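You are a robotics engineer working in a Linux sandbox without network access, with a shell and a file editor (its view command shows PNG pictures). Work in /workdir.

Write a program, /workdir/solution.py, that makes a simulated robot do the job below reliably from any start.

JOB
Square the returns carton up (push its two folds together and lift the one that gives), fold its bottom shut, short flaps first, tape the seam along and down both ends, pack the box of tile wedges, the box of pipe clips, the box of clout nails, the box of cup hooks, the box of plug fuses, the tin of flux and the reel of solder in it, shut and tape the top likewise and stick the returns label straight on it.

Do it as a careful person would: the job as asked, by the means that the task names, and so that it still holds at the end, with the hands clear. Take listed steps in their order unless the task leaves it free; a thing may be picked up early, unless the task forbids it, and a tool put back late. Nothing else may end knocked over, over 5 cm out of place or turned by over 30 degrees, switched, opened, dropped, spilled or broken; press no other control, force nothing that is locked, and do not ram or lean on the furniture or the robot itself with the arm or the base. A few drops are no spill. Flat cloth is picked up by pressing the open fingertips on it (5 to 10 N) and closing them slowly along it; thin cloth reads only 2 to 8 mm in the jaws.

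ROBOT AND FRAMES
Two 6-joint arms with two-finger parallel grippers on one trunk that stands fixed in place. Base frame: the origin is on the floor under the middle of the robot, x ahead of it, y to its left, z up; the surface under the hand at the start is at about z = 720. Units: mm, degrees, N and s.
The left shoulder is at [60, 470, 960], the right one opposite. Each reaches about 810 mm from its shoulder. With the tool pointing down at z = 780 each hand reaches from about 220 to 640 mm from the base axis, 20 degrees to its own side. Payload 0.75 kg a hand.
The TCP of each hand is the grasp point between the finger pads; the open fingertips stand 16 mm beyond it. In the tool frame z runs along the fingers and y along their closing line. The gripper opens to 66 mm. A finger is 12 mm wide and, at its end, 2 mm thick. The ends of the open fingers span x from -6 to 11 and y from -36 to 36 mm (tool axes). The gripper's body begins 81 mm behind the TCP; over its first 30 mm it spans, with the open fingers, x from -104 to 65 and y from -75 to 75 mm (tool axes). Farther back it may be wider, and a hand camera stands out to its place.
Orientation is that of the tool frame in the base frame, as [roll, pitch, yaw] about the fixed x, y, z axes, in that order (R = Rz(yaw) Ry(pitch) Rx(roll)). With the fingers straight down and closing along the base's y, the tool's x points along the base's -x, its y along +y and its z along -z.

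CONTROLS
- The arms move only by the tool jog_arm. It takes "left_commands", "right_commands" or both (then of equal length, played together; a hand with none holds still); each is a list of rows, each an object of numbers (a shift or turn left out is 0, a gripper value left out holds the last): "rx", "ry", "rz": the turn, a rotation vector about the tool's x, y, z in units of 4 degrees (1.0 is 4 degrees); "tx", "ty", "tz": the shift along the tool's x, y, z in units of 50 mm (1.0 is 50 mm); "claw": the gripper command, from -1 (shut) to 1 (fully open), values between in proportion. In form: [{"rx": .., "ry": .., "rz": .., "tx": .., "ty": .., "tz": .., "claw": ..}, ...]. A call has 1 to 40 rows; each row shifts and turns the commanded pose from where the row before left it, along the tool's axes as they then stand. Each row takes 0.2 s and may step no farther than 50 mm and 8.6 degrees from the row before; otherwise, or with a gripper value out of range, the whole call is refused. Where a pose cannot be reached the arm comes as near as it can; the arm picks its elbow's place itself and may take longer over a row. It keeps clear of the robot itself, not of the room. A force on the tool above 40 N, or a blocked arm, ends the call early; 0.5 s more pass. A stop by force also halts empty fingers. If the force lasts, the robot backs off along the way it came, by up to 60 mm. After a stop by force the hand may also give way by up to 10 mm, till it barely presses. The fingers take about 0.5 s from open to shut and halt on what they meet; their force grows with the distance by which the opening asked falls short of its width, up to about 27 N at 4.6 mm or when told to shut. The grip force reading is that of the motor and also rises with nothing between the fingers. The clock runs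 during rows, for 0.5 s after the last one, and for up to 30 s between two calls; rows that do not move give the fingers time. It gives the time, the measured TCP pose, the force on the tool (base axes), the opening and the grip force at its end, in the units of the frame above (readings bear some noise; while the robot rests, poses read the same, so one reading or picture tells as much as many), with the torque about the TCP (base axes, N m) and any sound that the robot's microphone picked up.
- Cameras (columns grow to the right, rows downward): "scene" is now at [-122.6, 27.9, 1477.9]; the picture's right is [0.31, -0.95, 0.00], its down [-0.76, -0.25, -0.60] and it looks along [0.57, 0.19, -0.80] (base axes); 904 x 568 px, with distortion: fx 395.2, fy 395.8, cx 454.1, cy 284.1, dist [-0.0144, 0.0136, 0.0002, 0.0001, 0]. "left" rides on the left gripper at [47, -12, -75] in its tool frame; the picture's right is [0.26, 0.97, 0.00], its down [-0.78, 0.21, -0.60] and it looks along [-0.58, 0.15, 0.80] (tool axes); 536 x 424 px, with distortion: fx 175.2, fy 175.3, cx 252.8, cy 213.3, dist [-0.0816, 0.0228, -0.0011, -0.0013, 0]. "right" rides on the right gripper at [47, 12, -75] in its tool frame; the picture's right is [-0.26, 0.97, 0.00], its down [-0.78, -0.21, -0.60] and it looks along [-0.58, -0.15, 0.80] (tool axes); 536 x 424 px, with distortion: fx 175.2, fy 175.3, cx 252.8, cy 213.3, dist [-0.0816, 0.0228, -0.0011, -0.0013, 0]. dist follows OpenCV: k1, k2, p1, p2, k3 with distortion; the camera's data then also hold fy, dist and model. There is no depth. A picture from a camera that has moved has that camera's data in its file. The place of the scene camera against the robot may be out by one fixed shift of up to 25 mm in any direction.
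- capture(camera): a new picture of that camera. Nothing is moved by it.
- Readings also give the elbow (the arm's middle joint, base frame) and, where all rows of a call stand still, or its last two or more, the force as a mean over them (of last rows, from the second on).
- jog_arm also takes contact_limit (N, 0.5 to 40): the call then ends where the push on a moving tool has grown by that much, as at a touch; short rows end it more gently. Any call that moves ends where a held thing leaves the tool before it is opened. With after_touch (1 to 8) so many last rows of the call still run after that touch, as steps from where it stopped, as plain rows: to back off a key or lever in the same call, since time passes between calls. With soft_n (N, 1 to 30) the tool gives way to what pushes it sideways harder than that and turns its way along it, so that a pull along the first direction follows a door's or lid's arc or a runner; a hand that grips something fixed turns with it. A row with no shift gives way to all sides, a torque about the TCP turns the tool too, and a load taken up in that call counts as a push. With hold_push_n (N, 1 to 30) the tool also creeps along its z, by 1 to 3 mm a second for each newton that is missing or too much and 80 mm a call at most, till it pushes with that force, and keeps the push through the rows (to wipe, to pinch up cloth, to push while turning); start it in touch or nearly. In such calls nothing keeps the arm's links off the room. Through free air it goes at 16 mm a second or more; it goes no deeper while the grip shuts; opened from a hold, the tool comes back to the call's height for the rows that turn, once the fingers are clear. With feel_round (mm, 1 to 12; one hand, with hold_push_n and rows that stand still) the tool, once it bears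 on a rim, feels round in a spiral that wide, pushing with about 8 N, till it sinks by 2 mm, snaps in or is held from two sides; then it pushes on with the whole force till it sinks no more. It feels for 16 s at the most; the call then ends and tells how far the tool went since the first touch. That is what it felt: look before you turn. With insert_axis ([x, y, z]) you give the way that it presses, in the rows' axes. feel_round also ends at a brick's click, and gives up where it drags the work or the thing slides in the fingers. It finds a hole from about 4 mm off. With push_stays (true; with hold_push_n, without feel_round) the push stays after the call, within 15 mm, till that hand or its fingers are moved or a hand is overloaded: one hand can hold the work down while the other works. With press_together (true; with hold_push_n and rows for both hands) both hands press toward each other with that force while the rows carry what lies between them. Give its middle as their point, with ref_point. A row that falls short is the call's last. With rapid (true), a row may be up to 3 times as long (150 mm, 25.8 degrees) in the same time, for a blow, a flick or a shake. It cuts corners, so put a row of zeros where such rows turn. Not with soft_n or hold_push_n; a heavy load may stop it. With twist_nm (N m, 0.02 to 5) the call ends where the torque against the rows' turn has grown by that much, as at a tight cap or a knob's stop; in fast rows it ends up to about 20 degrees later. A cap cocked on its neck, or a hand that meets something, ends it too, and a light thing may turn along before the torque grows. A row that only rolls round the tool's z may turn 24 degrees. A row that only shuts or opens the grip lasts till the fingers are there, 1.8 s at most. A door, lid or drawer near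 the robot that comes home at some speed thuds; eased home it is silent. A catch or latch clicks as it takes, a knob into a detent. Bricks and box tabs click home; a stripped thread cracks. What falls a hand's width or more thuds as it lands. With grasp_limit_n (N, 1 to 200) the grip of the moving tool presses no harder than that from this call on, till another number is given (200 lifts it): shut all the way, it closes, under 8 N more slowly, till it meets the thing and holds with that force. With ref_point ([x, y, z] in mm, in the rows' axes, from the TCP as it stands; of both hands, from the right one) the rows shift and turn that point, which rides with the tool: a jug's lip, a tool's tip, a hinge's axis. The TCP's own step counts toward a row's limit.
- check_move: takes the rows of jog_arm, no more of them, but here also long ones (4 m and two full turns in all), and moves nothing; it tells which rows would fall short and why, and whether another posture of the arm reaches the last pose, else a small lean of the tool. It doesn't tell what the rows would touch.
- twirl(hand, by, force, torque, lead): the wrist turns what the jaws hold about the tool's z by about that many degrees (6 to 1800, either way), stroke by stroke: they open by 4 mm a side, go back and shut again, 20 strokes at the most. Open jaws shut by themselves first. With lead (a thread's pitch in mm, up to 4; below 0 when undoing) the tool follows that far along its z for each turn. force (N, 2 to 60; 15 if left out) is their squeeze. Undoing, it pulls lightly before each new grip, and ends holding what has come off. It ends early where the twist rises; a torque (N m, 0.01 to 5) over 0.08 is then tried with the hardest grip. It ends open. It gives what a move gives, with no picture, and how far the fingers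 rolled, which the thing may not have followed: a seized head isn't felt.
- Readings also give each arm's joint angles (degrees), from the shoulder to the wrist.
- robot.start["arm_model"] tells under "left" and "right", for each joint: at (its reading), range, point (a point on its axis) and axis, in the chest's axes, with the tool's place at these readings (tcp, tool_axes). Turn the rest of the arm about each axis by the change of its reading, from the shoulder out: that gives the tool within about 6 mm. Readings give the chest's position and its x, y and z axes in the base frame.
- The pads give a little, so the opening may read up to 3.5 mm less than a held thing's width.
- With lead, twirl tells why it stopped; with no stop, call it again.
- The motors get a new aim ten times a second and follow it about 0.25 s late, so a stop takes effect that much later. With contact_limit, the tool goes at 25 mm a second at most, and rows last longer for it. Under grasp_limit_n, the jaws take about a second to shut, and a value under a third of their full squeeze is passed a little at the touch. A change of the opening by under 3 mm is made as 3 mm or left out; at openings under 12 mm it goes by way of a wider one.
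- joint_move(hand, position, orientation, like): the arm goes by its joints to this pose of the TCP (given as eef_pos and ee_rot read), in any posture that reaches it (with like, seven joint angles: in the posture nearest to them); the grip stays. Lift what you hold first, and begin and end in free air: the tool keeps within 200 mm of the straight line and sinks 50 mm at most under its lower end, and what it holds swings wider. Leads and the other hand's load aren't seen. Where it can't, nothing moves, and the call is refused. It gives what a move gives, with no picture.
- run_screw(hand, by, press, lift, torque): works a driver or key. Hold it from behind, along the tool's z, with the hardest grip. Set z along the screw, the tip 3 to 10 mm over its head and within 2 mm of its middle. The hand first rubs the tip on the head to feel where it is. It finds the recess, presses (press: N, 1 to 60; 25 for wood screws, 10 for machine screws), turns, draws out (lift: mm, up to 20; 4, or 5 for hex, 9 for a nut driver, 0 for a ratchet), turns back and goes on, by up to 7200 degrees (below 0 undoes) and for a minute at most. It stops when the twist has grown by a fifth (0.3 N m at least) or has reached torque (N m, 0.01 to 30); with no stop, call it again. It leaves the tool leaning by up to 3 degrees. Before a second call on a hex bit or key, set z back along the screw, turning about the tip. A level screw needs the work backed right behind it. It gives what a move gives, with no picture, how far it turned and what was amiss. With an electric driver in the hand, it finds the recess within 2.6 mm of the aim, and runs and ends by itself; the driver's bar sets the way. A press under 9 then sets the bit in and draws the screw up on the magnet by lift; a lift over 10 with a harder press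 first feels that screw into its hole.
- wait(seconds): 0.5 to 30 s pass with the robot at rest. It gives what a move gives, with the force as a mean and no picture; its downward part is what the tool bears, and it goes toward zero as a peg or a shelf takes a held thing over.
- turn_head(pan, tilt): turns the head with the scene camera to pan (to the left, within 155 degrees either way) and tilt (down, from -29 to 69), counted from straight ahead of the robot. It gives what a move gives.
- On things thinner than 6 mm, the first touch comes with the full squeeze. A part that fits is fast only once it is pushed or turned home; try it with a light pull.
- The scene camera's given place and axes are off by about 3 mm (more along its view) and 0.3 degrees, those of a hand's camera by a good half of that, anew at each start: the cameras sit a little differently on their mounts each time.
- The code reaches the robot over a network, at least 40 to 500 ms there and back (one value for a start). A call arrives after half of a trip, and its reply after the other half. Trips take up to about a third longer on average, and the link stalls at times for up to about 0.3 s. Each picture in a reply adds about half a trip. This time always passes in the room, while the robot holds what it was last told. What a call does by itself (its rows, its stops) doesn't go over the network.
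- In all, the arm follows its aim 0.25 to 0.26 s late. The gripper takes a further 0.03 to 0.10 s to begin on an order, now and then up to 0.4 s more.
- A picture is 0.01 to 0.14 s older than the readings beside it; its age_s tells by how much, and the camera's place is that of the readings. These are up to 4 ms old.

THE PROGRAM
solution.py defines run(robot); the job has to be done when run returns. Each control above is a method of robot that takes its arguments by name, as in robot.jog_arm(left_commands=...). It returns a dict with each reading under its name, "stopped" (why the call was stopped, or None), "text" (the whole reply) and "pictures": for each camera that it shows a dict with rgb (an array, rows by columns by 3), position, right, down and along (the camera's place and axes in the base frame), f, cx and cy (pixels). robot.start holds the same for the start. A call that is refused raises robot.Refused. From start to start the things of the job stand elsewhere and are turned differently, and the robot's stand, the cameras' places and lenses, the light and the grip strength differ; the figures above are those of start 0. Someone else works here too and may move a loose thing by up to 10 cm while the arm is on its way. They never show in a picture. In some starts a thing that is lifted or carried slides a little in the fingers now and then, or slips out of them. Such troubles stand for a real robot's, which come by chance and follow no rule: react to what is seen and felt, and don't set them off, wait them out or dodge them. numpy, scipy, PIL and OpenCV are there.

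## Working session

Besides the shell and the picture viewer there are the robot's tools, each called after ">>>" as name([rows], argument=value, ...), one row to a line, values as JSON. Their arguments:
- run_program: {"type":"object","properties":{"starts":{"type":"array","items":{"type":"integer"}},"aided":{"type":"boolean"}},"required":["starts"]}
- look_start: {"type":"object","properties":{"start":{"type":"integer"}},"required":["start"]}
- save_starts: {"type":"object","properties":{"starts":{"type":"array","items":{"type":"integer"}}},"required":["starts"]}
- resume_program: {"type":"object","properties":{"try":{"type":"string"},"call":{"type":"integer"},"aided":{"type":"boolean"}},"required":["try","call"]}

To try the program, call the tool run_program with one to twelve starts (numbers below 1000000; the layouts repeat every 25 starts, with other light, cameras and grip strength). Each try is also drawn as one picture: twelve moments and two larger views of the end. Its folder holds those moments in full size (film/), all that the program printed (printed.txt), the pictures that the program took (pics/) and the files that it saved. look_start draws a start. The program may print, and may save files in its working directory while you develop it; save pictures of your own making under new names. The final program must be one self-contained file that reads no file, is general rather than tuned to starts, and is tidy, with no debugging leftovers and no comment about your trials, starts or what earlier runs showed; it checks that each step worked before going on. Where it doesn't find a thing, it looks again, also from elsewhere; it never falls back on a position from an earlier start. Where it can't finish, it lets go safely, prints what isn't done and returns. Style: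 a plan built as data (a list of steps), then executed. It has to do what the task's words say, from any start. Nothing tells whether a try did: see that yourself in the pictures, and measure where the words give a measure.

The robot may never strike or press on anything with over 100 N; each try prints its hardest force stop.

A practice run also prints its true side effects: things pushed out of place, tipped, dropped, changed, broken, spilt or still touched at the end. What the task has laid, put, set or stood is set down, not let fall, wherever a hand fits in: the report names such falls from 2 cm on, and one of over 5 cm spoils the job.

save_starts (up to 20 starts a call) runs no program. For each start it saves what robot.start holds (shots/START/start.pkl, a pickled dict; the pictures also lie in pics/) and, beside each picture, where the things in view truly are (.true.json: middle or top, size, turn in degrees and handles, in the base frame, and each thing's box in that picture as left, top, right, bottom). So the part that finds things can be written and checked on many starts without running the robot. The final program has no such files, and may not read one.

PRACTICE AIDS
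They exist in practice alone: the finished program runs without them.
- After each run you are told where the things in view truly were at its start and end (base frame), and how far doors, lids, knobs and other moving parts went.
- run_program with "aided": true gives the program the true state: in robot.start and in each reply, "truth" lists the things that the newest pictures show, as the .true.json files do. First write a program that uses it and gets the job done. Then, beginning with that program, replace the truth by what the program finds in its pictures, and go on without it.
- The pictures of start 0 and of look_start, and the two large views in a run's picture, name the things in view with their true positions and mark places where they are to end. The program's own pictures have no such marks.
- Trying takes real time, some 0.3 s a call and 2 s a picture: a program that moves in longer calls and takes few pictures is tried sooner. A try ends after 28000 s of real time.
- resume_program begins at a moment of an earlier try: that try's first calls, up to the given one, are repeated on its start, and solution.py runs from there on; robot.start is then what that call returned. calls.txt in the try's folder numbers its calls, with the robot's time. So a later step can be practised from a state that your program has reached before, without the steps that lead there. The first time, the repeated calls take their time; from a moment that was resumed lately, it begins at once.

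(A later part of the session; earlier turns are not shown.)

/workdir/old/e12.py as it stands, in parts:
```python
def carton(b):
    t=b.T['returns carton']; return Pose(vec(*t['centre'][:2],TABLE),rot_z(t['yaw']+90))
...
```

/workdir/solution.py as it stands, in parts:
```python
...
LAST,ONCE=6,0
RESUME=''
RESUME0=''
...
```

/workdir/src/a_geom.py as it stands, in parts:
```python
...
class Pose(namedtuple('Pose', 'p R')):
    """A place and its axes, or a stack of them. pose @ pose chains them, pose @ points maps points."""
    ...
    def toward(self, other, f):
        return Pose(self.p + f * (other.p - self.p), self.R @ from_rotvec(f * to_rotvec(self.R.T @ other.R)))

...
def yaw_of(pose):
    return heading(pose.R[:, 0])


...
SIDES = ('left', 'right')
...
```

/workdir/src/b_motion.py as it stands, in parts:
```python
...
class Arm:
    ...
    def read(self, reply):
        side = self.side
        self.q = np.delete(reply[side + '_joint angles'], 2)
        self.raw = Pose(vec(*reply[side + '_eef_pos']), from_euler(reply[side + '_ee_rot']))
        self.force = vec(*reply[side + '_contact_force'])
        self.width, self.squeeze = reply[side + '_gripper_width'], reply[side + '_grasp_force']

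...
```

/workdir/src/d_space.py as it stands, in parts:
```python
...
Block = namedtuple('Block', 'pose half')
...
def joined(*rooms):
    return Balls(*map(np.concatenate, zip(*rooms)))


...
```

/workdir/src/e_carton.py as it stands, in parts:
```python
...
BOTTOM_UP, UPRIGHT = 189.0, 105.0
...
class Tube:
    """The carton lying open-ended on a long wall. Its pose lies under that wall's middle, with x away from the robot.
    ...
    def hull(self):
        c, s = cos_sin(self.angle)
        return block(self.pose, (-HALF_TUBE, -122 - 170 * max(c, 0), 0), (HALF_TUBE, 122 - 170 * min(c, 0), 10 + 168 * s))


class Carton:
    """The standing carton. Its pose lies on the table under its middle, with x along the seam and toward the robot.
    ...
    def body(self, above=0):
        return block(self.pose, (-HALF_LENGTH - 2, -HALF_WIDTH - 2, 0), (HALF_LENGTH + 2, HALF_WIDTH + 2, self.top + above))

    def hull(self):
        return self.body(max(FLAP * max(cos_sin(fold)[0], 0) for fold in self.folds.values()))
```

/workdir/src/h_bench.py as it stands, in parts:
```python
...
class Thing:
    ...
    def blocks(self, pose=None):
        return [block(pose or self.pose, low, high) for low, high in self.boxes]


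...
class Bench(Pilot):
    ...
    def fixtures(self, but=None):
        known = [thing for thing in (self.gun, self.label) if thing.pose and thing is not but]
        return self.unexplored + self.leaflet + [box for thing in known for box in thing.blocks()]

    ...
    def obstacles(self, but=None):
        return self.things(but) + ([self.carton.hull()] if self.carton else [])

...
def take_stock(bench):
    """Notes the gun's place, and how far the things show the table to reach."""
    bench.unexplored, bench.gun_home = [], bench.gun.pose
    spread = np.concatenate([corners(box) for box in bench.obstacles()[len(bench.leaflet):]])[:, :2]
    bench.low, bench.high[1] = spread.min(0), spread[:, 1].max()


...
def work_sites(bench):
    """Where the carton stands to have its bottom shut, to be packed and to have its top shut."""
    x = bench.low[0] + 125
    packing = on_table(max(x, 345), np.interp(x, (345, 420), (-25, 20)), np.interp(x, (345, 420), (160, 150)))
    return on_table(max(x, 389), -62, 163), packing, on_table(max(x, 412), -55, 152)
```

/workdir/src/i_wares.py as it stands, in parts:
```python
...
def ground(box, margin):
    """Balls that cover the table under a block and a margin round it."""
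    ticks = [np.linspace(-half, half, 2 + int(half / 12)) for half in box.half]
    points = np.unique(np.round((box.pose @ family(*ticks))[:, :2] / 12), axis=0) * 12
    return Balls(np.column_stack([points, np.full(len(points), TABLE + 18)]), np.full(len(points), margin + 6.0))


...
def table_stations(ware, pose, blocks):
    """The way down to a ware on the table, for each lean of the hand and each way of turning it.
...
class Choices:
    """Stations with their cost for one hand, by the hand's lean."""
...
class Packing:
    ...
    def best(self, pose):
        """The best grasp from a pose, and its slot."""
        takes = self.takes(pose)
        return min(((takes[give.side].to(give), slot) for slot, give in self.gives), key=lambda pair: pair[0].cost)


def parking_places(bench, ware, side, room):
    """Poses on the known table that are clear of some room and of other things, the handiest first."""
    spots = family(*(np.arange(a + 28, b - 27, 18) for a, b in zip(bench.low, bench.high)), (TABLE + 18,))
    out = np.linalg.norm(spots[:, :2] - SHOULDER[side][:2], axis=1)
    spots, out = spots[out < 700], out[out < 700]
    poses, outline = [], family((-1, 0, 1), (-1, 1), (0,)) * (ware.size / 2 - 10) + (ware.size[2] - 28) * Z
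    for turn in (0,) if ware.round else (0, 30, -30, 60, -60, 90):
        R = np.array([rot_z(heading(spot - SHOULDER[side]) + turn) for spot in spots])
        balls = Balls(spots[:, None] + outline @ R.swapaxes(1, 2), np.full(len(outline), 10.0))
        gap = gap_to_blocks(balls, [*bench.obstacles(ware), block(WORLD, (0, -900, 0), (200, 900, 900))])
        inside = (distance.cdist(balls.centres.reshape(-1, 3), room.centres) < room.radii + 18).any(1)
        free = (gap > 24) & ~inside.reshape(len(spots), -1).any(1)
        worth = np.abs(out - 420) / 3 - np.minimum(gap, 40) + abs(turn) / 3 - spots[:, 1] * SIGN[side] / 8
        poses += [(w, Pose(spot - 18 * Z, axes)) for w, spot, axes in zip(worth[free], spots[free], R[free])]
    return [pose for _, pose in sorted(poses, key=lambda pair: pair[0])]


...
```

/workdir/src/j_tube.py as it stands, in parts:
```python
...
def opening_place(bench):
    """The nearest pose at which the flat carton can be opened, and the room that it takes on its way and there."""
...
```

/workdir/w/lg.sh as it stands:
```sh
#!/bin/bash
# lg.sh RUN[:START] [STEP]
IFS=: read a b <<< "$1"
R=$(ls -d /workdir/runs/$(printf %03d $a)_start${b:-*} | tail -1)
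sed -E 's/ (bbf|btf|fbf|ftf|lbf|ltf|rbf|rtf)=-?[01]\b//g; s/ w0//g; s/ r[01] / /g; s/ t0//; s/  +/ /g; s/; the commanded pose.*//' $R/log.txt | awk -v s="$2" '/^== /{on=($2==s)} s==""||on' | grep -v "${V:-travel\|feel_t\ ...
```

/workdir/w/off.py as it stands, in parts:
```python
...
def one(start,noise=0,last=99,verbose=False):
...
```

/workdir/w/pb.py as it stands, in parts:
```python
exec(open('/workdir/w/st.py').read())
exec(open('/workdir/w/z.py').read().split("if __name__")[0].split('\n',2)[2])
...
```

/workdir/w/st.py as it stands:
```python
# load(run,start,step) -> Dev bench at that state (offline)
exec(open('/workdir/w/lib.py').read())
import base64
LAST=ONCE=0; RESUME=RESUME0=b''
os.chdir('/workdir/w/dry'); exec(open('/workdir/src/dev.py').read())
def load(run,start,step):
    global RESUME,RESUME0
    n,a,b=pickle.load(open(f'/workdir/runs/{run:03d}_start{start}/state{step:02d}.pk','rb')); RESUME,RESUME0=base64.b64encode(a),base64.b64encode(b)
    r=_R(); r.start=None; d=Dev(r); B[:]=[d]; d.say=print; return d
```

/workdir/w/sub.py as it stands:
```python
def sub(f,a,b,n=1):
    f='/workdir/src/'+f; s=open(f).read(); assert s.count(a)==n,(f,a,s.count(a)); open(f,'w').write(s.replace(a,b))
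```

View /workdir/w/m.jpg

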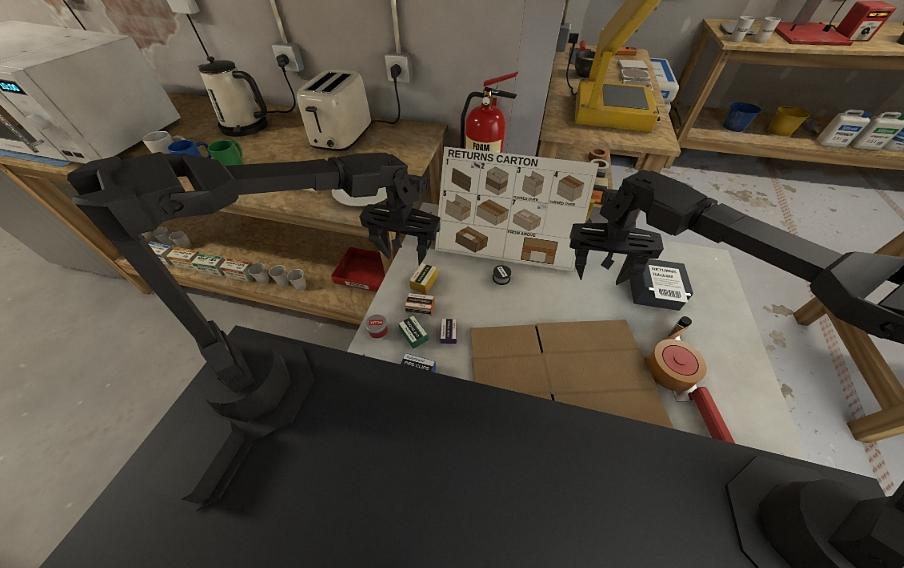

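```bash
cd /workdir; cat > w/t70.py <<'Q'
exec(open('/workdir/w/st.py').read())
run,st=int(sys.argv[1]),int(sys.argv[2])
b=load(run,st,1)
bottom, packing, _ = work_sites(b)
bodies = [ground(Carton(bottom.toward(packing, f), UPRIGHT).body(), 25) for f in (0, 0.5, 1)]
gun = [ground(box, 45) for box in b.gun.blocks()]
b.reserved = joined(*bodies, *gun)
pose,room=opening_place(b); print(np.round(pose.p),yaw_of(pose),np.round(b.carton.pose.p),yaw_of(b.carton.pose))
im=np.full((700,1000,3),255,np.uint8)
def px(p): return (int(500-p[1]),int(800-p[0]))
for c,r in zip(*room): cv2.circle(im,px(c),int(r),(200,200,255),-1)
for c,r in zip(*b.reserved): cv2.circle(im,px(c),int(r),(200,255,200),-1)
def box(f,col):
    cv2.polylines(im,[np.array([px(f.pose@(f.half*(i,j,0))) for i,j in((1,1),(1,-1),(-1,-1),(-1,1))])],True,col,2)
for f in b.fixtures(): box(f,(0,0,0))
box(b.carton.hull(),(0,100,200)); box(Tube(pose,2).hull(),(0,0,255))
for w in b.wares:
    for f in w.blocks(): box(f,(255,0,0))
    cv2.putText(im,w.name.split()[-1],px(w.pose.p),0,0.4,(0,0,0))
cv2.rectangle(im,px(b.low),px(b.high),(100,100,100),1)
R=joined(room,b.reserved)
w=b.wares[4]
for side in SIDES:
    t=Choices(b,side,table_stations(w,w.pose,b.obstacles(w))); print(side,t.best.round(1))
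    pl=parking_places(b,w,side,R); print(len(pl))
    for p in pl: cv2.circle(im,px(p.p),3,(0,150,0),-1)
cv2.imwrite('/workdir/w/m.jpg',im)
Q
python3 w/t70.py 97 144
```

```text
[348.  33. 720.] 0.0 [273. -42. 720.] 16.487071217518
left [1.2 1.2 1.2 1.3 1.4 1.6 1.7 1.9 2.1 2.3 2.5 4. ]
29
right [inf inf inf inf inf inf inf inf inf inf inf inf]
27
```

View /workdir/w/m.jpg

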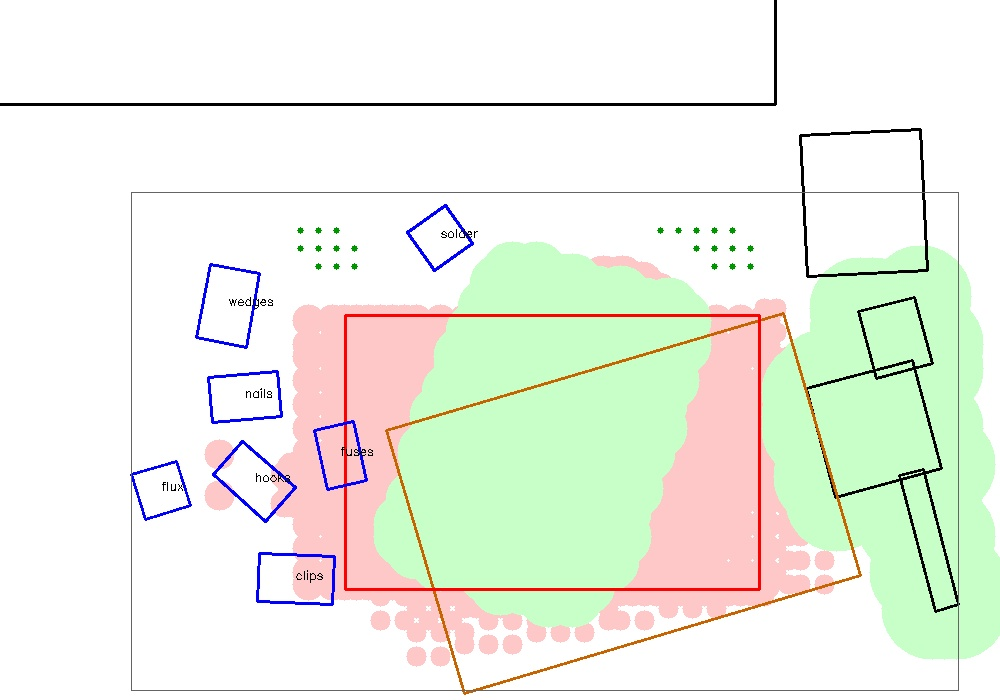

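```bash
cd /workdir; cat src/h_bench.py; cat w/off.py
```

```text
# ---------------------------------------------------------------- the things on the table

class Thing:
    """A thing on the table: its looks, the boxes that it fills, the hand on its side and where to search for it."""

    def __init__(self, name, parts, boxes, side, area, yaws):
        self.name, self.parts, self.boxes, self.side, self.area, self.yaws = name, parts, boxes, side, area, yaws
        self.middle = np.concatenate([part.points for part in parts]).mean(0)
        self.pose, self.near, self.setting = None, None, parts

    def lose(self):
        """Forgets the pose, but not the whereabouts."""
        if self.pose:
            self.pose, self.near = None, self.pose.p

    def blocks(self, pose=None):
        return [block(pose or self.pose, low, high) for low, high in self.boxes]


class Ware(Thing):
    """One of the things to pack. Its pose lies under its middle, with x along its length."""

    def __init__(self, name, size, looks, paint):
        self.size, self.round, self.slot = vec(*size), looks is not box_parts, None
        half = self.size / 2 * (0.9 if self.round else 1)
        super().__init__(name, looks(size, paint), [((-half[0], -half[1], 0), (half[0], half[1], size[2]))], 'left',
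                         ((170, -340), (780, 520)), range(0, 180, 15))
        self.grip, self.opening = max(size[2] - 20, 9), min(size[1] + 16, OPEN)
        self.setting = amid_table(self.parts)


WARES = [('box of tile wedges', (75, 50, 36), box_parts, 'yellow'), ('box of pipe clips', (75, 48, 34), box_parts, 'blue'),
         ('box of clout nails', (70, 45, 32), box_parts, 'orange'), ('box of cup hooks', (70, 45, 28), box_parts, 'green'),
         ('box of plug fuses', (60, 40, 22), box_parts, 'purple'), ('tin of flux', (52, 52, 34), tin_parts, 'red'),
         ('reel of solder', (52, 52, 28), reel_parts, 'sooty')]
REST = vec(0, -20, 112, 0, 88, 0)
HAND_CAMERA = vec(47, 0, -75)
ALL_OVER = ((250, 300), (250, 120), (520, 300), (540, 60), (540, -160), (280, -300))
POOR, LEAFLET_LEAN = 0.15, 30


class Bench(Pilot):
    """The robot and what it has seen on its table."""

    def __init__(self, robot):
        super().__init__(robot)
        self.wares = [Ware(*row) for row in WARES]
        self.gun = Thing('tape gun', GUN_PARTS, [((-60, -12, 0), (80, 12, 45)), ((76, -30, 0), (188, 80, 56)),
                                                 ((180, -48, 0), (249, 10, 56))],
                         'right', ((140, -700), (640, -160)), range(-48, 49, 6))
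        self.label = Thing('returns label', LABEL_PARTS, [((-57, -60, 0), (84, 60, LABEL_LIFT + 1))],
                           'right', ((400, -620), (820, -60)), range(-54, 55, 6))
        self.carton = self.reserved = self.gun_home = self.label_grip = None
        self.low, self.high = vec(175, -900), vec(700, 900)
        self.unexplored = [block(WORLD, (175, -900, TABLE), (900, 900, 815)), block(WORLD, (690, -600, TABLE), (900, 600, 1020))]
        self.leaflet = []

    def loose(self, but=None):
        """The wares that lie on the table."""
        return [ware for ware in self.wares if ware.pose and ware.slot is None and ware is not but]

    def fixtures(self, but=None):
        known = [thing for thing in (self.gun, self.label) if thing.pose and thing is not but]
        return self.unexplored + self.leaflet + [box for thing in known for box in thing.blocks()]

    def things(self, but=None):
        return self.fixtures(but) + [box for ware in self.loose(but) for box in ware.blocks()]

    def obstacles(self, but=None):
        return self.things(but) + ([self.carton.hull()] if self.carton else [])

    def reach_for(self, *paths):
        for path in paths:
            self.approach(path, self.obstacles())

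    def rest(self, *sides):
        for side in sides or SIDES:
            self.travel(side, REST, self.obstacles())
            if not self.arms[side].exact and not self.arms[side].load.weight:
                self.pin(side)

    def capture(self, camera):
        return View(self, camera, self.call('capture', camera=camera)['pictures'][camera])

    def look(self):
        """A picture of the table with the arms out of the way."""
        self.rest()
        return self.capture('scene')

    def peek(self, side, point, toward=None):
        """A picture of a point from a hand camera near it, if need be from a given side of it."""
        poses = []
        for bearing, slope in family(range(0, 360, 30), (35, 55, 80)):
            back = rot_z(bearing) @ rot_y(-slope) @ X
            hidden = screens(self.carton.hull(), point + 230 * back, point + 25 * back)
            if back @ toward > 0.45 if toward is not None else not hidden:
                turns = [frame(-back, x=X + 0.01) @ rot_z(roll) @ rot_y(45) for roll in range(0, 360, 30)]
                poses += [Pose(point + 230 * back - R @ HAND_CAMERA, R) for R in turns]
        self.reach_for(self.plan(side, [Station(stack(poses), OPEN, NO_PUSH, self.obstacles() + [TOP])], want=30))
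        return self.capture(side)

    def look_at(self, *spots):
        """Pictures of spots on the table, each from the nearer hand that can get there."""
        views = []
        for x, y in spots:
            for side in SIDES if y > 0 else SIDES[::-1]:
                with suppress(OutOfReach):
                    views.append(self.peek(side, vec(x, y, TABLE + 20)))
                    self.rest(side)
                    break
        return views

    def sight(self, thing, views, pose=None, slack=6, size=110):
        """How a thing suits the best of some pictures, near a pose or else near where it was last seen."""
        pose, views = pose or thing.pose, [view.behind(self.carton.hull()) for view in views]
        return fit(lambda: thing.parts, best_views(views, pose @ thing.middle, 4), pose, slack=slack, size=size, leash=30)

    def find(self, thing, views):
        """Searches some pictures for a thing, round its whereabouts if they are known. Tells whether it showed."""
        thing.lose()
        area = thing.area if thing.near is None else (thing.near[:2] - 135, thing.near[:2] + 135)
        views, taken, fits = [view.behind(self.carton.hull()) for view in views], self.obstacles()[len(self.unexplored):], []
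        for pose in search(thing.parts, views, *area, thing.yaws, 20):
            if gap_to_blocks(Balls((pose @ thing.middle)[None], np.zeros(1)), taken) > 12:
                alone = self.sight(thing, views, pose, slack=12, size=70)
                patches, _ = patches_for(thing.setting, best_views(views, alone.pose.p, 9), alone.pose, 0, 70)
                amid = verdict(patches, thing.setting, alone.pose)
                if amid.merit > 0.55 and all(f.seen > 0.45 and f.quality > POOR for f in (alone, amid)):
                    fits.append(amid)
        if fits:
            thing.pose = self.sight(thing, views, max(fits, key=lambda f: f.merit).pose, slack=4).pose
        return bool(fits)

    def find_again(self, thing, view):
        """Searches a picture for a thing and makes sure of it with a hand's camera. At last it searches the whole table."""
        spot = thing.pose @ thing.middle if self.find(thing, [view]) else thing.near
        if spot is not None and self.find(thing, [view, *self.look_at(spot[:2])]):
            return
        near, thing.near = thing.near, None
        if not self.find(thing, [view, *self.look_at(*ALL_OVER)]):
            thing.near = near
            raise Trouble(f'the {thing.name} is nowhere to be seen')

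    def review(self, *things):
        """Looks whether the carton and some things, or else all unpacked wares, are still where they were."""
        view = self.look()
        self.follow_carton(view)
        things = things or [ware for ware in self.wares if ware.slot is None]
        for thing in things:
            seen = thing.pose and self.sight(thing, [view])
            if seen and seen.seen > 0.6 and seen.quality < POOR:
                thing.lose()
            elif seen and seen.seen > 0.6 and norm(seen.pose.p - thing.pose.p) > 6:
                thing.pose = seen.pose
        for thing in things:
            if not thing.pose:
                self.find_again(thing, view)
        return view

    def confirm(self, thing, view):
        """The pose at which a picture from close by shows a thing. It has to be about the known one."""
        seen = self.sight(thing, [view], size=150)
        if seen.quality < POOR or norm(seen.pose.p - thing.pose.p) > 25:
            self.find(thing, [view])
            raise Trouble(f'the {thing.name} is not where it was')
        return seen.pose

    def sight_carton(self, view, pose=None, shape=()):
        """How the carton suits a picture. Where a shape tells the long flaps' folds, they are fitted too."""
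        carton = self.carton
        if isinstance(carton, Tube):
            return fit(tube_parts, [view], pose or carton.pose, (carton.angle,), size=260)
        return fit(lambda *folds: carton_parts(carton.top, {**carton.folds, **dict(zip(LONG, folds))}), [view],
                   pose or carton.pose, shape, size=260)

    def follow_carton(self, view):
        """Updates the carton from a picture; it may have been shifted."""
        carton = self.carton
        seen = self.sight_carton(view)
        if seen.quality < 0.72 or norm(seen.pose.p - carton.pose.p) > 20:
            tries = [self.sight_carton(view, carton.pose @ slid(*shift, 0)) for shift in family((-60, 60), (-60, 60))]
            seen = max([seen, *tries], key=lambda f: f.weight)
        if seen.quality < 0.6:
            raise Trouble('the carton does not look as it should')
        carton.pose = seen.pose
        if isinstance(carton, Tube):
            carton.angle = max(abs(seen.shape[0]), 2)


# ---------------------------------------------------------------- getting ready

SURVEY = np.array([[25, -10, 145, 70, 45, 15], [-5, -15, 150, 100, 30, -110], [55, 25, 120, 75, -65, -45],
                   [30, -10, 130, 160, 35, 40], [35, 40, 55, 165, -85, 150], [20, 0, 100, 50, 55, 140],
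                   [70, 10, 125, -80, 80, 120], [65, 10, 130, -80, 40, 0], [70, 20, 115, -60, 95, -40],
                   [40, 15, 60, -5, 95, 10], [10, 45, 70, 85, 90, -30], [5, -5, 110, -50, 35, -60]], float)


def survey(bench):
    """Calibrates arms and cameras on pictures from many postures, and finds every thing in them."""
    bench.call('turn_head', pan=-5, tilt=52)
    views = [bench.look()]
    for side in SIDES:
        for q in SURVEY:
            bench.travel(side, q, bench.obstacles())
            views.append(bench.capture(side))
        bench.rest(side)
    matches = find_matches(views)
    if calibrate(bench, views, matches) < 500:
        raise Trouble('the pictures have too little in common')
    for camera in ('scene', *SIDES):
        bench.whites[camera] = table_colour([view for view in views if view.camera == camera])
    views[0] = bench.look()
    bench.carton = Tube(search(tube_parts(2), views[:1], (220, -240), (560, 160), range(-40, 41, 5), 1)[0], 2)
    bench.follow_carton(views[0])
    for thing in (bench.label, bench.gun, *bench.wares):
        if not bench.find(thing, views):
            bench.find_again(thing, views[0])
        if thing is bench.label:
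            note_leaflet(bench, triangulated(views, matches))
    level(bench, views)
    take_stock(bench)


def note_leaflet(bench, spots):
    """The leaflet leans at the back, left of the label. Spots on its face tell where."""
    x, _, z = spots[np.all(np.abs(spots - (800, 100, 880)) < (240, 200, 100), axis=1)].T
    if len(x) < 30:
        raise Trouble('the back of the table does not show')
    foot = np.median(x - (z - TABLE) * math.tan(math.radians(LEAFLET_LEAN)))
    face = Pose(vec(foot - 10, 0, TABLE), rot_y(LEAFLET_LEAN))
    bench.leaflet, bench.high = [block(face, (0, bench.label.pose.p[1] + 90, 0), (200, 600, 330))], vec(foot - 15, 900)


def take_stock(bench):
    """Notes the gun's place, and how far the things show the table to reach."""
    bench.unexplored, bench.gun_home = [], bench.gun.pose
    spread = np.concatenate([corners(box) for box in bench.obstacles()[len(bench.leaflet):]])[:, :2]
    bench.low, bench.high[1] = spread.min(0), spread[:, 1].max()


def level(bench, views):
    """Corrects the heights of arms and cameras, so that the wares are seen to stand on the table."""
    close = [view for view in views if view.camera == 'left']
    lift = np.median([fit(lambda up, parts=ware.parts: [part._replace(points=part.points + up * Z) for part in parts],
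                          best_views(close, ware.pose @ ware.middle, 7), ware.pose, (0,), slack=6, size=110).shape[0]
                      for ware in bench.wares])
    for shift in (bench.left.base, bench.right.base, bench.head_shift):
        shift[2] -= np.clip(lift, -8, 8)
    for view in views:
        view.place()
    for thing in (bench.label, bench.gun, *bench.wares):
        thing.pose = bench.sight(thing, [view for view in views if view.camera != other(thing.side)], slack=4).pose


def check_survey(bench):
    bench.review(bench.label, bench.gun, *bench.wares)


def work_sites(bench):
    """Where the carton stands to have its bottom shut, to be packed and to have its top shut."""
    x = bench.low[0] + 125
    packing = on_table(max(x, 345), np.interp(x, (345, 420), (-25, 20)), np.interp(x, (345, 420), (160, 150)))
    return on_table(max(x, 389), -62, 163), packing, on_table(max(x, 412), -55, 152)
# offline run of the whole plan on a kinematic robot with perfect (noisy) sight: off.py STARTS [noise] [last step]
import sys,time,traceback,builtins
exec(open('/workdir/w/lay.py').read().split("if __name__")[0])
S7=pickle.load(open('/workdir/shots/7/start.pkl','rb'))
LAY=pickle.load(open('/workdir/w/layouts.pk','rb'))
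class Fake:
    class Refused(Exception): pass
    start=S7
class Off(Bench):
    def call(s,control,**k): s.calls+=1; s.heard+='rip snap'; return {'stopped':None}
    def play(s,knots,tries=3):
        s.calls+=1; s.rows+=len(next(iter(knots.values()))); s.heard+='rip'
        for side,run in knots.items():
            a=s.arms[side]; a.trail+=[k.q for k in run]; a.q=a.aim=a.order=run[-1].q; a.push=run[-1].push
            for k in run:
                if k.opening is not None: a.opening=k.opening
    def pin(s,side): s.arms[side].exact=True
    def grip(s,**k):
        for side,o in k.items():
            a=s.arms[side]; a.opening=a.width=o; tip=a.goal@(TIP*Z)
            if o==0:
                for w in s.loose():
                    if norm(w.pose.p-tip)<30: a.width=w.size[1]-2
                if s.gun.pose and norm(s.gun.pose@(60,0,7)-tip)<10: a.width=22
    def capture(s,c): s.pics+=1
    def review(s,*t):
        for w in s.wares:
            if not w.pose and not w.slot: w.pose=s.was.shifted(2*(w.near-s.was.p))
        s.look(); s.follow_carton(None)
    def follow_carton(s,v):
        c=s.carton
        if getattr(c,'seen',None) is not c.pose:
            if hasattr(c,'seen') or not isinstance(c,Tube): c.pose=c.pose@slid(*(s.rng.uniform(-1,1,3)*s.noise*(1,1,.35)))
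            c.seen=c.pose
    def sight_carton(s,v,pose=None,shape=()): return Fit(s.carton.pose,(53,53),1,1,1,1)
    def confirm(s,t,v): return t.pose
    def find(s,t,v): return False
    def sight(s,t,*a,**k): return Fit(t.pose,(),-1,1,1,1)
    def find_again(s,t,v): pass
    def plan(s,side,st,**k):
        p=Bench.plan(s,side,st,**k); s.last=p; return p
    def reach_for(s,*ps):
        s.worst=max(s.worst,*(p.cost for p in ps)); Bench.reach_for(s,*ps)
def survey_(b):
    L=LAY[b.start]; b.carton=Tube(on_table(*L['carton']),2); b.gun.pose=on_table(*L['gun']); b.label.pose=on_table(*L['label'])
    for w in b.wares: w.pose=on_table(*L[w.name])
    note_leaflet(b,np.tile([max(632,max(w.pose.p[0] for w in b.wares)+60,corners(b.carton.hull())[:,0].max()+40)+92.4,100,880],(40,1))); take_stock(b)
def tape_cover(*a): return 1
def sight_tube(b):
    b.look(); b.follow_carton(None)
    if b.carton.angle>8: b.peek('left', b.carton.pose @ (0, 150, 60), b.carton.pose.R[:, 1])
def feel_table(b,p): pass
def stuck_label(b): b.look(); return Fit(b.carton.pose@Pose(vec(0,40,105),np.eye(3)),(),1,1,1,1)
_convey,_drag=convey,drag
def convey(b,w,g,r):
    b.ev+=f"{'p' if isinstance(r,Slot) else 'T'}{b.wares.index(w)}{g.side[0]}{g.cost:.1f} "; _convey(b,w,g,r)
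def drag(b,w,room):
    b.was=p=w.pose; r=_drag(b,w,room)
    if w.pose is not p: b.ev+=f'D{b.wares.index(w)} '
    return r
_draw,_flf=draw,fold_long_flap
def draw(b,g):
    try: _draw(b,g); b.ev+='draw%s%.1f '%(b.last.side[0],b.last.cost)
    except OutOfReach: b.ev+='NODRAW '; raise
def fold_long_flap(b,side,flap,places,later=()):
    p=_flf(b,side,flap,places,later)
    if len(places)>2: b.ev+='L%d '%b.carton.pose.local(b.left.goal@(TIP*Z))[0]
    return p
def one(start,noise=0,last=99,verbose=False):
    b=Off(Fake); b.start=start; b.calls=b.rows=b.pics=0; b.noise=noise; b.rng=np.random.default_rng(start+100*int(noise)); b.ev=''; t=time.process_time(); b.hist=[]
    for i,st in enumerate(PLAN[:last+1]):
        b.worst=0; p0=b.carton and b.carton.pose
        try:
            (survey_ if i==0 else st.act)(b)
            if i: st.check(b)
        except Trouble as e:
            b.ev+=f'FAIL[{i} {st.words}: {e}]'
            if verbose: traceback.print_exc()
            break
        if st.act is lay_out and b.carton.pose is not p0: b.ev+='K(%d,%d,%d) '%(*(b.carton.pose.p-p0.p)[:2],yaw_of(b.carton.pose)-yaw_of(p0))
        if b.worst>2.5 and 'pack' not in st.words: b.ev+=f'!{i}:{b.worst:.1f} '
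        b.hist.append([w.pose for w in b.wares])
    print(start,b.ev,f'| {b.rows*.2+b.calls*.6:.0f}s {b.pics}pics cpu{time.process_time()-t:.0f}',flush=True); return b
if __name__=='__main__':
    starts=eval(sys.argv[1]); starts=[starts] if isinstance(starts,int) else list(starts); a=[float(sys.argv[2]) if len(sys.argv)>2 else 0,int(sys.argv[3]) if len(sys.argv)>3 else 99]
    if len(starts)==1: one(starts[0],*a,True)
    else:
        import multiprocessing as mp
        def job(s):
            try: one(s,*a)
            except Exception: print(s,traceback.format_exc()[-600:])
        with mp.Pool(2) as P: P.map(job,starts,1)
```

```bash
cd /workdir; cat > w/e.py <<'Q'
exec(open('/workdir/w/sub.py').read())
sub('i_wares.py',"free = (gap > 24) & ~inside","free = (gap > 11) & ~inside")
sub('i_wares.py',"worth = np.abs(out - 420) / 3 - np.minimum(gap, 40) + abs(turn) / 3","worth = np.abs(out - 420) / 3 + np.interp(gap, (11, 24, 40), (150, 16, 0)) + abs(turn) / 3")
Q
python3 w/e.py; cat > w/t71.py <<'Q'
# offline clear_table from a real state: t71.py RUN START
import sys
A=sys.argv[1:]; sys.argv=sys.argv[:1]
exec(open('/workdir/w/off.py').read().split("if __name__")[0])
import base64
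LAST=ONCE=0; RESUME=RESUME0=b''
_g=dict(globals()); os.chdir('/workdir/w/dry'); exec(open('/workdir/w/st.py').read(),_g)
d=_g['load'](int(A[0]),int(A[1]),1)
def survey_(b):
    b.carton=Tube(Pose(d.carton.pose.p,d.carton.pose.R),2)
    for t,u in zip((b.gun,b.label,*b.wares),(d.gun,d.label,*d.wares)): t.pose=Pose(u.pose.p,u.pose.R)
    b.leaflet=[Block(Pose(f.pose.p,f.pose.R),f.half) for f in d.leaflet]; b.high=d.high.copy(); take_stock(b)
for n in (0,3,4): one(19,n,15,True)
Q
export OMP_NUM_THREADS=1 OPENBLAS_NUM_THREADS=1; time python3 w/t71.py 97 144 2>&1 | tail -20
```

```text
Traceback (most recent call last):
  File "/workdir/w/t71.py", line 4, in <module>
    exec(open('/workdir/w/off.py').read().split("if __name__")[0])
    ~~~~^^^^^^^^^^^^^^^^^^^^^^^^^^^^^^^^^^^^^^^^^^^^^^^^^^^^^^^^^^
  File "<string>", line 3
    exec(open('/workdir/w/lay.py').read().split("
                                                ^
SyntaxError: unterminated string literal (detected at line 3)
real	0m0.035s
user	0m0.033s
sys	0m0.004s
```

```bash
cd /workdir; sed -i "s/.split(\"if __name__\")\[0\])/.rsplit(\"if __name__\",1)[0])/" w/t71.py; export OMP_NUM_THREADS=1 OPENBLAS_NUM_THREADS=1; time python3 w/t71.py 97 144 2>&1 | tail -20
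```

```text
Traceback (most recent call last):
  File "/workdir/w/t71.py", line 13, in <module>
    for n in (0,3,4): one(19,n,15,True)
                      ~~~^^^^^^^^^^^^^^
  File "<string>", line 74, in one
  File "/workdir/src/l_tape.py", line 159, in tape
    knots = start_tape(bench, run)
  File "/workdir/src/l_tape.py", line 121, in start_tape
    knots = moved('right', run.knots, -(gun_offset(bench.capture('scene'), bench.right) + roller_miss(bench, across)) * across)
                                        ~~~~~~~~~~^^^^^^^^^^^^^^^^^^^^^^^^^^^^^^^^^^^^^
  File "/workdir/src/l_tape.py", line 95, in gun_offset
    samples = Samples(view, arm.pose @ GUN_HOLD.inverse() @ family(offsets + GUN_LIFT, (-29,), range(115, 150, 2))[:, ::-1])
  File "/workdir/src/g_eyes.py", line 36, in __init__
    pixels = view.project(points)
             ^^^^^^^^^^^^
AttributeError: 'NoneType' object has no attribute 'project'
real	0m7.737s
user	0m6.989s
sys	0m0.654s
```

```bash
cd /workdir; sed -i "s/^def tape_cover(\*a): return 1/def tape_cover(*a): return 1\ndef gun_offset(*a): return 0/" w/off.py; export OMP_NUM_THREADS=1 OPENBLAS_NUM_THREADS=1; time python3 w/t71.py 97 144 2>&1 | tail -20;  sed -i 's/max(632,max(w.pose.p\[0\] for w in b.wares)+60/max(620,max(w.pose.p[0] for w in b.wares)+55/' w/off.py; time python3 w/off.py "range(25)" 3
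```

```text
19 T1l6.7 T4l2.3 !1:4.0 K(75,75,-16) !6:5.5 p0l2.7 p1l2.8 p2l2.7 p3l2.9 p4l2.9 p5l2.0 p6l3.1 drawr1.1  | 615s 53pics cpu15
19 T1l6.7 T4l2.3 !1:4.0 K(73,77,-16) !6:5.6 p0l2.7 p1l2.8 p2l2.7 p3l2.9 p4l2.9 p5l2.0 p6l3.1 drawr1.1  | 611s 53pics cpu12
19 T1l6.7 T4l2.3 !1:4.0 K(78,77,-16) !6:5.6 p0l2.7 p1l2.8 p2l2.7 p3l2.8 p4l2.9 p5l2.0 p6l3.1 drawr1.1  | 614s 53pics cpu13
0 T4l3.7 K(31,0,-11) !6:5.6 p0l3.0 p1l3.4 p2l2.3 p3l2.7 p4l2.5 p5l1.9 p6l2.5 drawr1.1 L-38 !17:5.5  | 856s 69pics cpu16
1 T2r3.0 T5l1.9 K(0,73,0) !6:5.5 p0l4.3 p1l4.3 p2r2.1 p3l2.4 p4l3.1 p5l2.0 p6l2.3 drawr1.1 L-30 !17:5.5  | 854s 70pics cpu20
2 T4l1.8 K(1,15,12) !3:3.1 !6:5.5 p0l2.7 p1l4.4 p2l2.4 p3l2.8 p4l2.5 p5l1.9 p6l2.3 drawr1.1 L-38 !17:5.6  | 837s 68pics cpu12
3 T0l2.1 T1l1.9 T5l3.2 K(13,44,-10) !3:2.6 !6:5.5 p0l2.6 p1l3.4 p2l2.1 p3l2.8 p4l4.2 p5l2.0 p6l2.7 drawr1.1 L-29 !17:5.6  | 873s 72pics cpu19
4 T0l1.7 T1l2.9 T2l2.2 T4l4.3 K(-14,17,-3) !6:5.6 p0l2.4 p1l3.0 p2l2.0 p3l2.5 p4l2.5 p5l2.0 p6l2.3 drawr1.1 L-38 !17:5.7  | 880s 74pics cpu18
5 T1l2.1 T4l2.2 !3:2.7 !6:5.5 D0 p0l3.5 p1l3.1 p2l2.3 p3l2.6 p4l2.5 p5l1.9 p6l2.5 drawr1.1 L-38 !17:5.5  | 843s 71pics cpu13
6 T5l1.6 K(12,-1,-7) !6:5.5 p0l4.6 p1l3.6 p2l2.1 p3l2.5 p4l2.8 p5l1.8 p6l2.3 drawr1.1 L-38 !17:5.6  | 827s 68pics cpu15
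7 T1l2.0 T4r3.4 !3:2.7 !6:5.5 p0l3.0 p1l3.1 p2l2.5 p3l4.1 p4r3.0 p5l3.2 p6l2.2 drawr1.1 L-38 !17:5.7  | 840s 70pics cpu17
8 T5l2.4 T6r2.5 !3:2.8 !6:5.5 p0l3.0 p1l3.4 p2l2.5 p3l2.8 p4r3.1 p5l2.0 p6r2.1 drawr1.1 L-38 !17:5.5  | 832s 70pics cpu18
9 K(-1,-2,5) !6:5.5 p0l3.0 p1l4.2 p2l2.7 p3l2.7 p4l2.9 p5l2.7 p6l2.3 drawr1.1 L-38 !17:5.5  | 820s 66pics cpu13
11 !6:5.6 p0l3.1 p1l4.1 p2l3.9 p3l2.6 p4l2.9 p5l2.0 p6l2.4 drawr1.1 L-38 !17:5.6  | 804s 66pics cpu14
10 T1l2.0 T6r2.3 !6:5.5 p0l3.2 p1l2.9 p2l2.3 p3l2.5 T4l3.2 p4l2.5 p5l2.0 p6r2.0 drawr1.1 L-38 !17:5.7  | 853s 72pics cpu20
12 T1l1.8 T3l1.9 !6:5.6 p0l3.2 p1l3.0 p2l2.2 p3l2.2 D4 p4l3.1 p5l2.0 p6l2.6 drawl1.3 L-30 !17:5.6  | 836s 71pics cpu11
13 T0l1.7 !3:3.4 !6:5.5 p0l2.5 p1l3.3 p2l2.9 p3l3.2 p4l2.9 p5l2.0 p6r3.3 drawr1.1 L-38 !17:5.5  | 825s 68pics cpu14
14 T1l3.6 T2l1.8 T6l3.3 K(17,1,-1) !6:5.5 p0l3.3 p1l3.1 p2l2.0 p3l2.7 p4l2.6 p5l1.9 p6l2.5 drawr1.1 L-38 !17:5.5  | 862s 72pics cpu17
15 T1l2.6 T4l2.4 K(1,2,-3) !3:2.9 !6:5.5 p0l3.0 p1l2.7 p2l2.1 p3l2.7 p4l2.9 p5l2.7 p6r3.4 drawr1.3 L-29 !17:5.6  | 859s 70pics cpu14
16 T0l1.9 D4 !3:3.4 !6:6.4 p0l2.4 p1l3.0 p2l2.4 p3l2.4 p4l2.9 p5l2.1 p6l2.6 drawl1.2 L-29 !17:5.5  | 819s 69pics cpu12
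17 T2l2.0 !6:5.5 p0l2.8 p1l3.2 p2l1.9 p3l2.7 p4l3.5 p5l2.1 p6l3.0 drawr1.2 L-38 !17:5.5  | 810s 68pics cpu13
18 T5l3.5 !3:3.2 !6:5.7 p0l2.8 p1l3.8 p2l2.0 p3l2.3 p4l2.9 p5l1.8 p6l2.2 drawl1.3 L-29 !17:5.6  | 807s 68pics cpu15
19 T3l2.1 T4l2.2 D1 K(73,77,-17) !6:5.6 p0l2.7 T1l5.2 p1l2.8 p2l2.6 p3l2.4 p4l2.6 p5l2.0 p6l3.1 drawr1.1 L-38 !17:5.5  | 895s 73pics cpu18
20 K(16,1,0) !6:5.5 p0l3.0 p1l3.3 p2l2.0 p3l2.7 p4l3.0 p5l2.1 p6l2.9 drawr1.1 L-30 !17:5.6  | 816s 66pics cpu13
21 T6l1.7 K(30,47,-9) !6:5.5 p0l2.9 p1l3.8 p2l2.6 p3l2.8 p4l3.4 p5l2.1 p6l2.3 drawr1.1 L-29 !17:5.6  | 826s 68pics cpu14
22 T1l2.1 !6:5.5 p0l4.4 p1l3.2 p2l2.0 p3l2.8 p4l2.9 p5l1.9 p6l2.6 drawr1.1 L-29 !17:5.6  | 806s 68pics cpu14
23 T2l1.5 K(-1,47,0) !6:5.5 p0l3.1 p1l4.1 p2l1.8 p3l2.7 p4l3.0 p5l1.9 p6l3.4 drawr1.1 L-38 !17:5.5  | 827s 68pics cpu14
24 T0l3.9 T1l3.7 T2l3.8 K(-31,75,12) !6:5.6 p0l2.6 p1l3.5 p2l3.7 p3l3.6 p4l4.2 p5l2.4 p6l2.4 drawr1.1 L-38 !17:5.6  | 899s 72pics cpu22
real	0m40.293s
user	0m38.889s
sys	0m1.399s

real	3m22.921s
user	6m14.928s
sys	0m11.521s
```

```bash
cd /workdir; for r in 101:147 101:140 97:142; do echo "## $r"; W=160 w/lg.sh $r 16 | head -32; done
```

```text
## 101:147
== 16 fold the top shut n=422 t=1243 cpu=87
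 [423s] C 458,16,772 y-28 t90 bw=92
 carton 417,-59,152 -> 417,-60,152 q0.91
428 fold_short_flaps L 356,-19,832 e 8,5,6 F 7,-8,4 R 466,-125,821 e -15,9,-15 r2 F -8,-2,3
429 fold_short_flaps L 349,-19,823 e 1,4,-3 F -3,6,6
430 fold_short_flaps L 341,-15,806 e 3,2,3 F 7,-8,0 R 470,-129,819 e -14,6,-11 r2 F -10,0,10
432 fold_top L 260,24,902 e 1,1,4 F 3,-8,-1
434 fold_long_flap L 488,-5,799 e 19,35,-41 r5 F -4,10,2
!! fold the top shut: a flap does not go down
 [439s] C 443,-27,772 y-24 t90 bw=90 rtf=75
 carton 417,-60,152 -> 406,-105,156 7,-2 q0.81
 carton 417,-60,152 -> 406,-105,156 7,57 q0.72
 carton 417,-60,152 -> 408,-100,159 9,-8 q0.73
 carton 417,-60,152 -> 406,-103,157 44,55 q0.63
 [440s] C 443,-27,772 y-24 t90 bw=90 rtf=75
 carton 406,-105,156 -> 403,-107,158 q0.70
 carton 406,-105,156 -> 404,-109,159 q0.71
 carton 406,-105,156 -> 403,-108,159 q0.71
 carton 406,-105,156 -> 402,-108,159 q0.70
 carton 406,-105,156 -> 264,-175,134 q0.08
445 slide L 476,68,804 e 1,3,-1 F 4,-2,-2 w66 R 344,-177,797 e -2,1,-4 F 1,1,-3 w66
 [448s] C 466,13,772 y-29 t90 bw=90
 carton 412,-55,152 -> 420,-64,153 q0.75
453 fold_short_flaps L 356,-27,839 e 8,0,14 r3 F 6,-8,22 R 472,-128,822 e -13,8,-14 r2 F -6,0,3
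454 fold_short_flaps L 350,-31,838 e 2,-3,13 r3 F 0,2,16
455 fold_short_flaps L 334,-37,833 e -6,-14,29 r5 F -3,1,26 R 476,-131,820 e -13,6,-11 r2 F -11,-2,10
!! fold the top shut: a flap does not go down
 [461s] C 466,13,772 y-29 t90 bw=90
 carton 420,-64,153 -> 421,-62,152 7,0 q0.85
 carton 420,-64,153 -> 423,-62,152 7,59 q0.78
 carton 420,-64,153 -> 424,-61,152 63,-1 q0.80
 carton 420,-64,153 -> 424,-61,152 53,63 q0.71
## 101:140
== 16 fold the top shut n=365 t=1238 cpu=84
 [366s] C 455,25,772 y-27 t90 bw=92
 carton 411,-54,153 -> 412,-54,153 q0.75
371 fold_short_flaps L 348,-17,819 e 6,2,-7 F 6,-8,2 R 465,-119,822 e -13,8,-14 r3 F -8,-1,4
372 fold_short_flaps L 345,-16,819 e 2,2,-7 F -4,6,4
373 fold_short_flaps L 332,-14,797 e 0,-1,-6 F 6,-7,1 R 470,-122,819 e -11,6,-12 r2 F -11,-1,12
375 fold_top L 255,26,895 e 1,-1,-4 F 4,-6,0
377 fold_long_flap L 464,-30,841 e 6,0,2 r2 F 2,-2,19
 [378s] C 455,25,772 y-27 t90 bw=91 ftf=90 ltf=90 lw=89 rbf=90 rtf=113 rw=89
 carton 412,-54,153 -> 413,-55,154 q0.79
379 fold_long_flaps R 474,-162,949 e 1,0,-1 F 4,3,0
381 fold_long_flap R 392,-92,838 e -3,-1,-3 F -8,-8,28
383 fold_long_flaps R 343,-179,892 e 0,1,-2 F -3,-2,0
385 fold_long_flaps L 518,59,890 e 2,1,-3 F 6,-7,-1
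 [387s] C 455,25,772 y-27 t90 btf=53 bw=92
 carton 413,-55,154 -> 409,-54,153 q0.80
 [388s] C 455,25,772 y-27 t90 btf=53 bw=92
 carton 409,-54,153 -> 412,-55,153 24,-10 q0.82
 carton 409,-54,153 -> 410,-54,153 24,53 q0.81
 carton 409,-54,153 -> 412,-54,154 62,-10 q0.81
 carton 409,-54,153 -> 410,-54,153 57,56 q0.81
## 97:142
== 16 fold the top shut n=296 t=889 cpu=68
 [297s] C 446,21,772 y-28 t90 bw=92
 carton 415,-57,152 -> 415,-56,151 q0.86
302 fold_short_flaps L 353,-14,829 e 6,5,3 F 7,-8,3 R 461,-121,823 e -17,10,-13 r3 F -6,0,3
303 fold_short_flaps L 347,-13,822 e 1,6,-4 F -4,6,5
304 fold_short_flaps L 336,-9,805 e 0,4,2 F 7,-8,1 R 468,-126,817 e -13,6,-14 r2 F -8,0,8
306 fold_top L 259,32,901 e 1,3,2 F 3,-6,0
308 fold_long_flap L 488,-1,802 e 21,36,-37 r5 F -3,10,3
!! fold the top shut: a flap does not go down
 [313s] C 430,-23,772 y-25 t90 bw=90 rtf=75
 carton 415,-56,151 -> 402,-97,158 20,-8 q0.68
 carton 415,-56,151 -> 399,-102,156 11,47 q0.61
 carton 415,-56,151 -> 399,-100,157 34,-5 q0.66
 carton 415,-56,151 -> 400,-102,156 11,125 q0.73
 [314s] C 430,-23,772 y-25 t90 bw=90 rtf=75
 carton 400,-102,156 -> 399,-104,156 q0.42
 carton 400,-102,156 -> 358,-96,161 q0.43
 carton 400,-102,156 -> 399,-105,156 q0.43
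 carton 400,-102,156 -> 396,-105,157 q0.42
 carton 400,-102,156 -> 351,-96,162 q0.16
!! fold the top shut: the carton does not look as it should
 [315s] C 430,-23,772 y-25 t90 bw=90 rtf=75
 carton 400,-102,156 -> 400,-102,155 11,0 q0.71
 carton 400,-102,156 -> 399,-102,155 11,54 q0.63
 carton 400,-102,156 -> 400,-101,156 95,-1 q0.76
 carton 400,-102,156 -> 399,-102,156 11,137 q0.72
 [316s] C 430,-23,772 y-25 t90 bw=90 rtf=75
 carton 400,-102,155 -> 397,-105,157 q0.49
 carton 400,-102,155 -> 396,-107,159 q0.51
 carton 400,-102,155 -> 399,-103,156 q0.49
 carton 400,-102,155 -> 397,-104,157 q0.49
 carton 400,-102,155 -> 353,-92,160 q0.10
```

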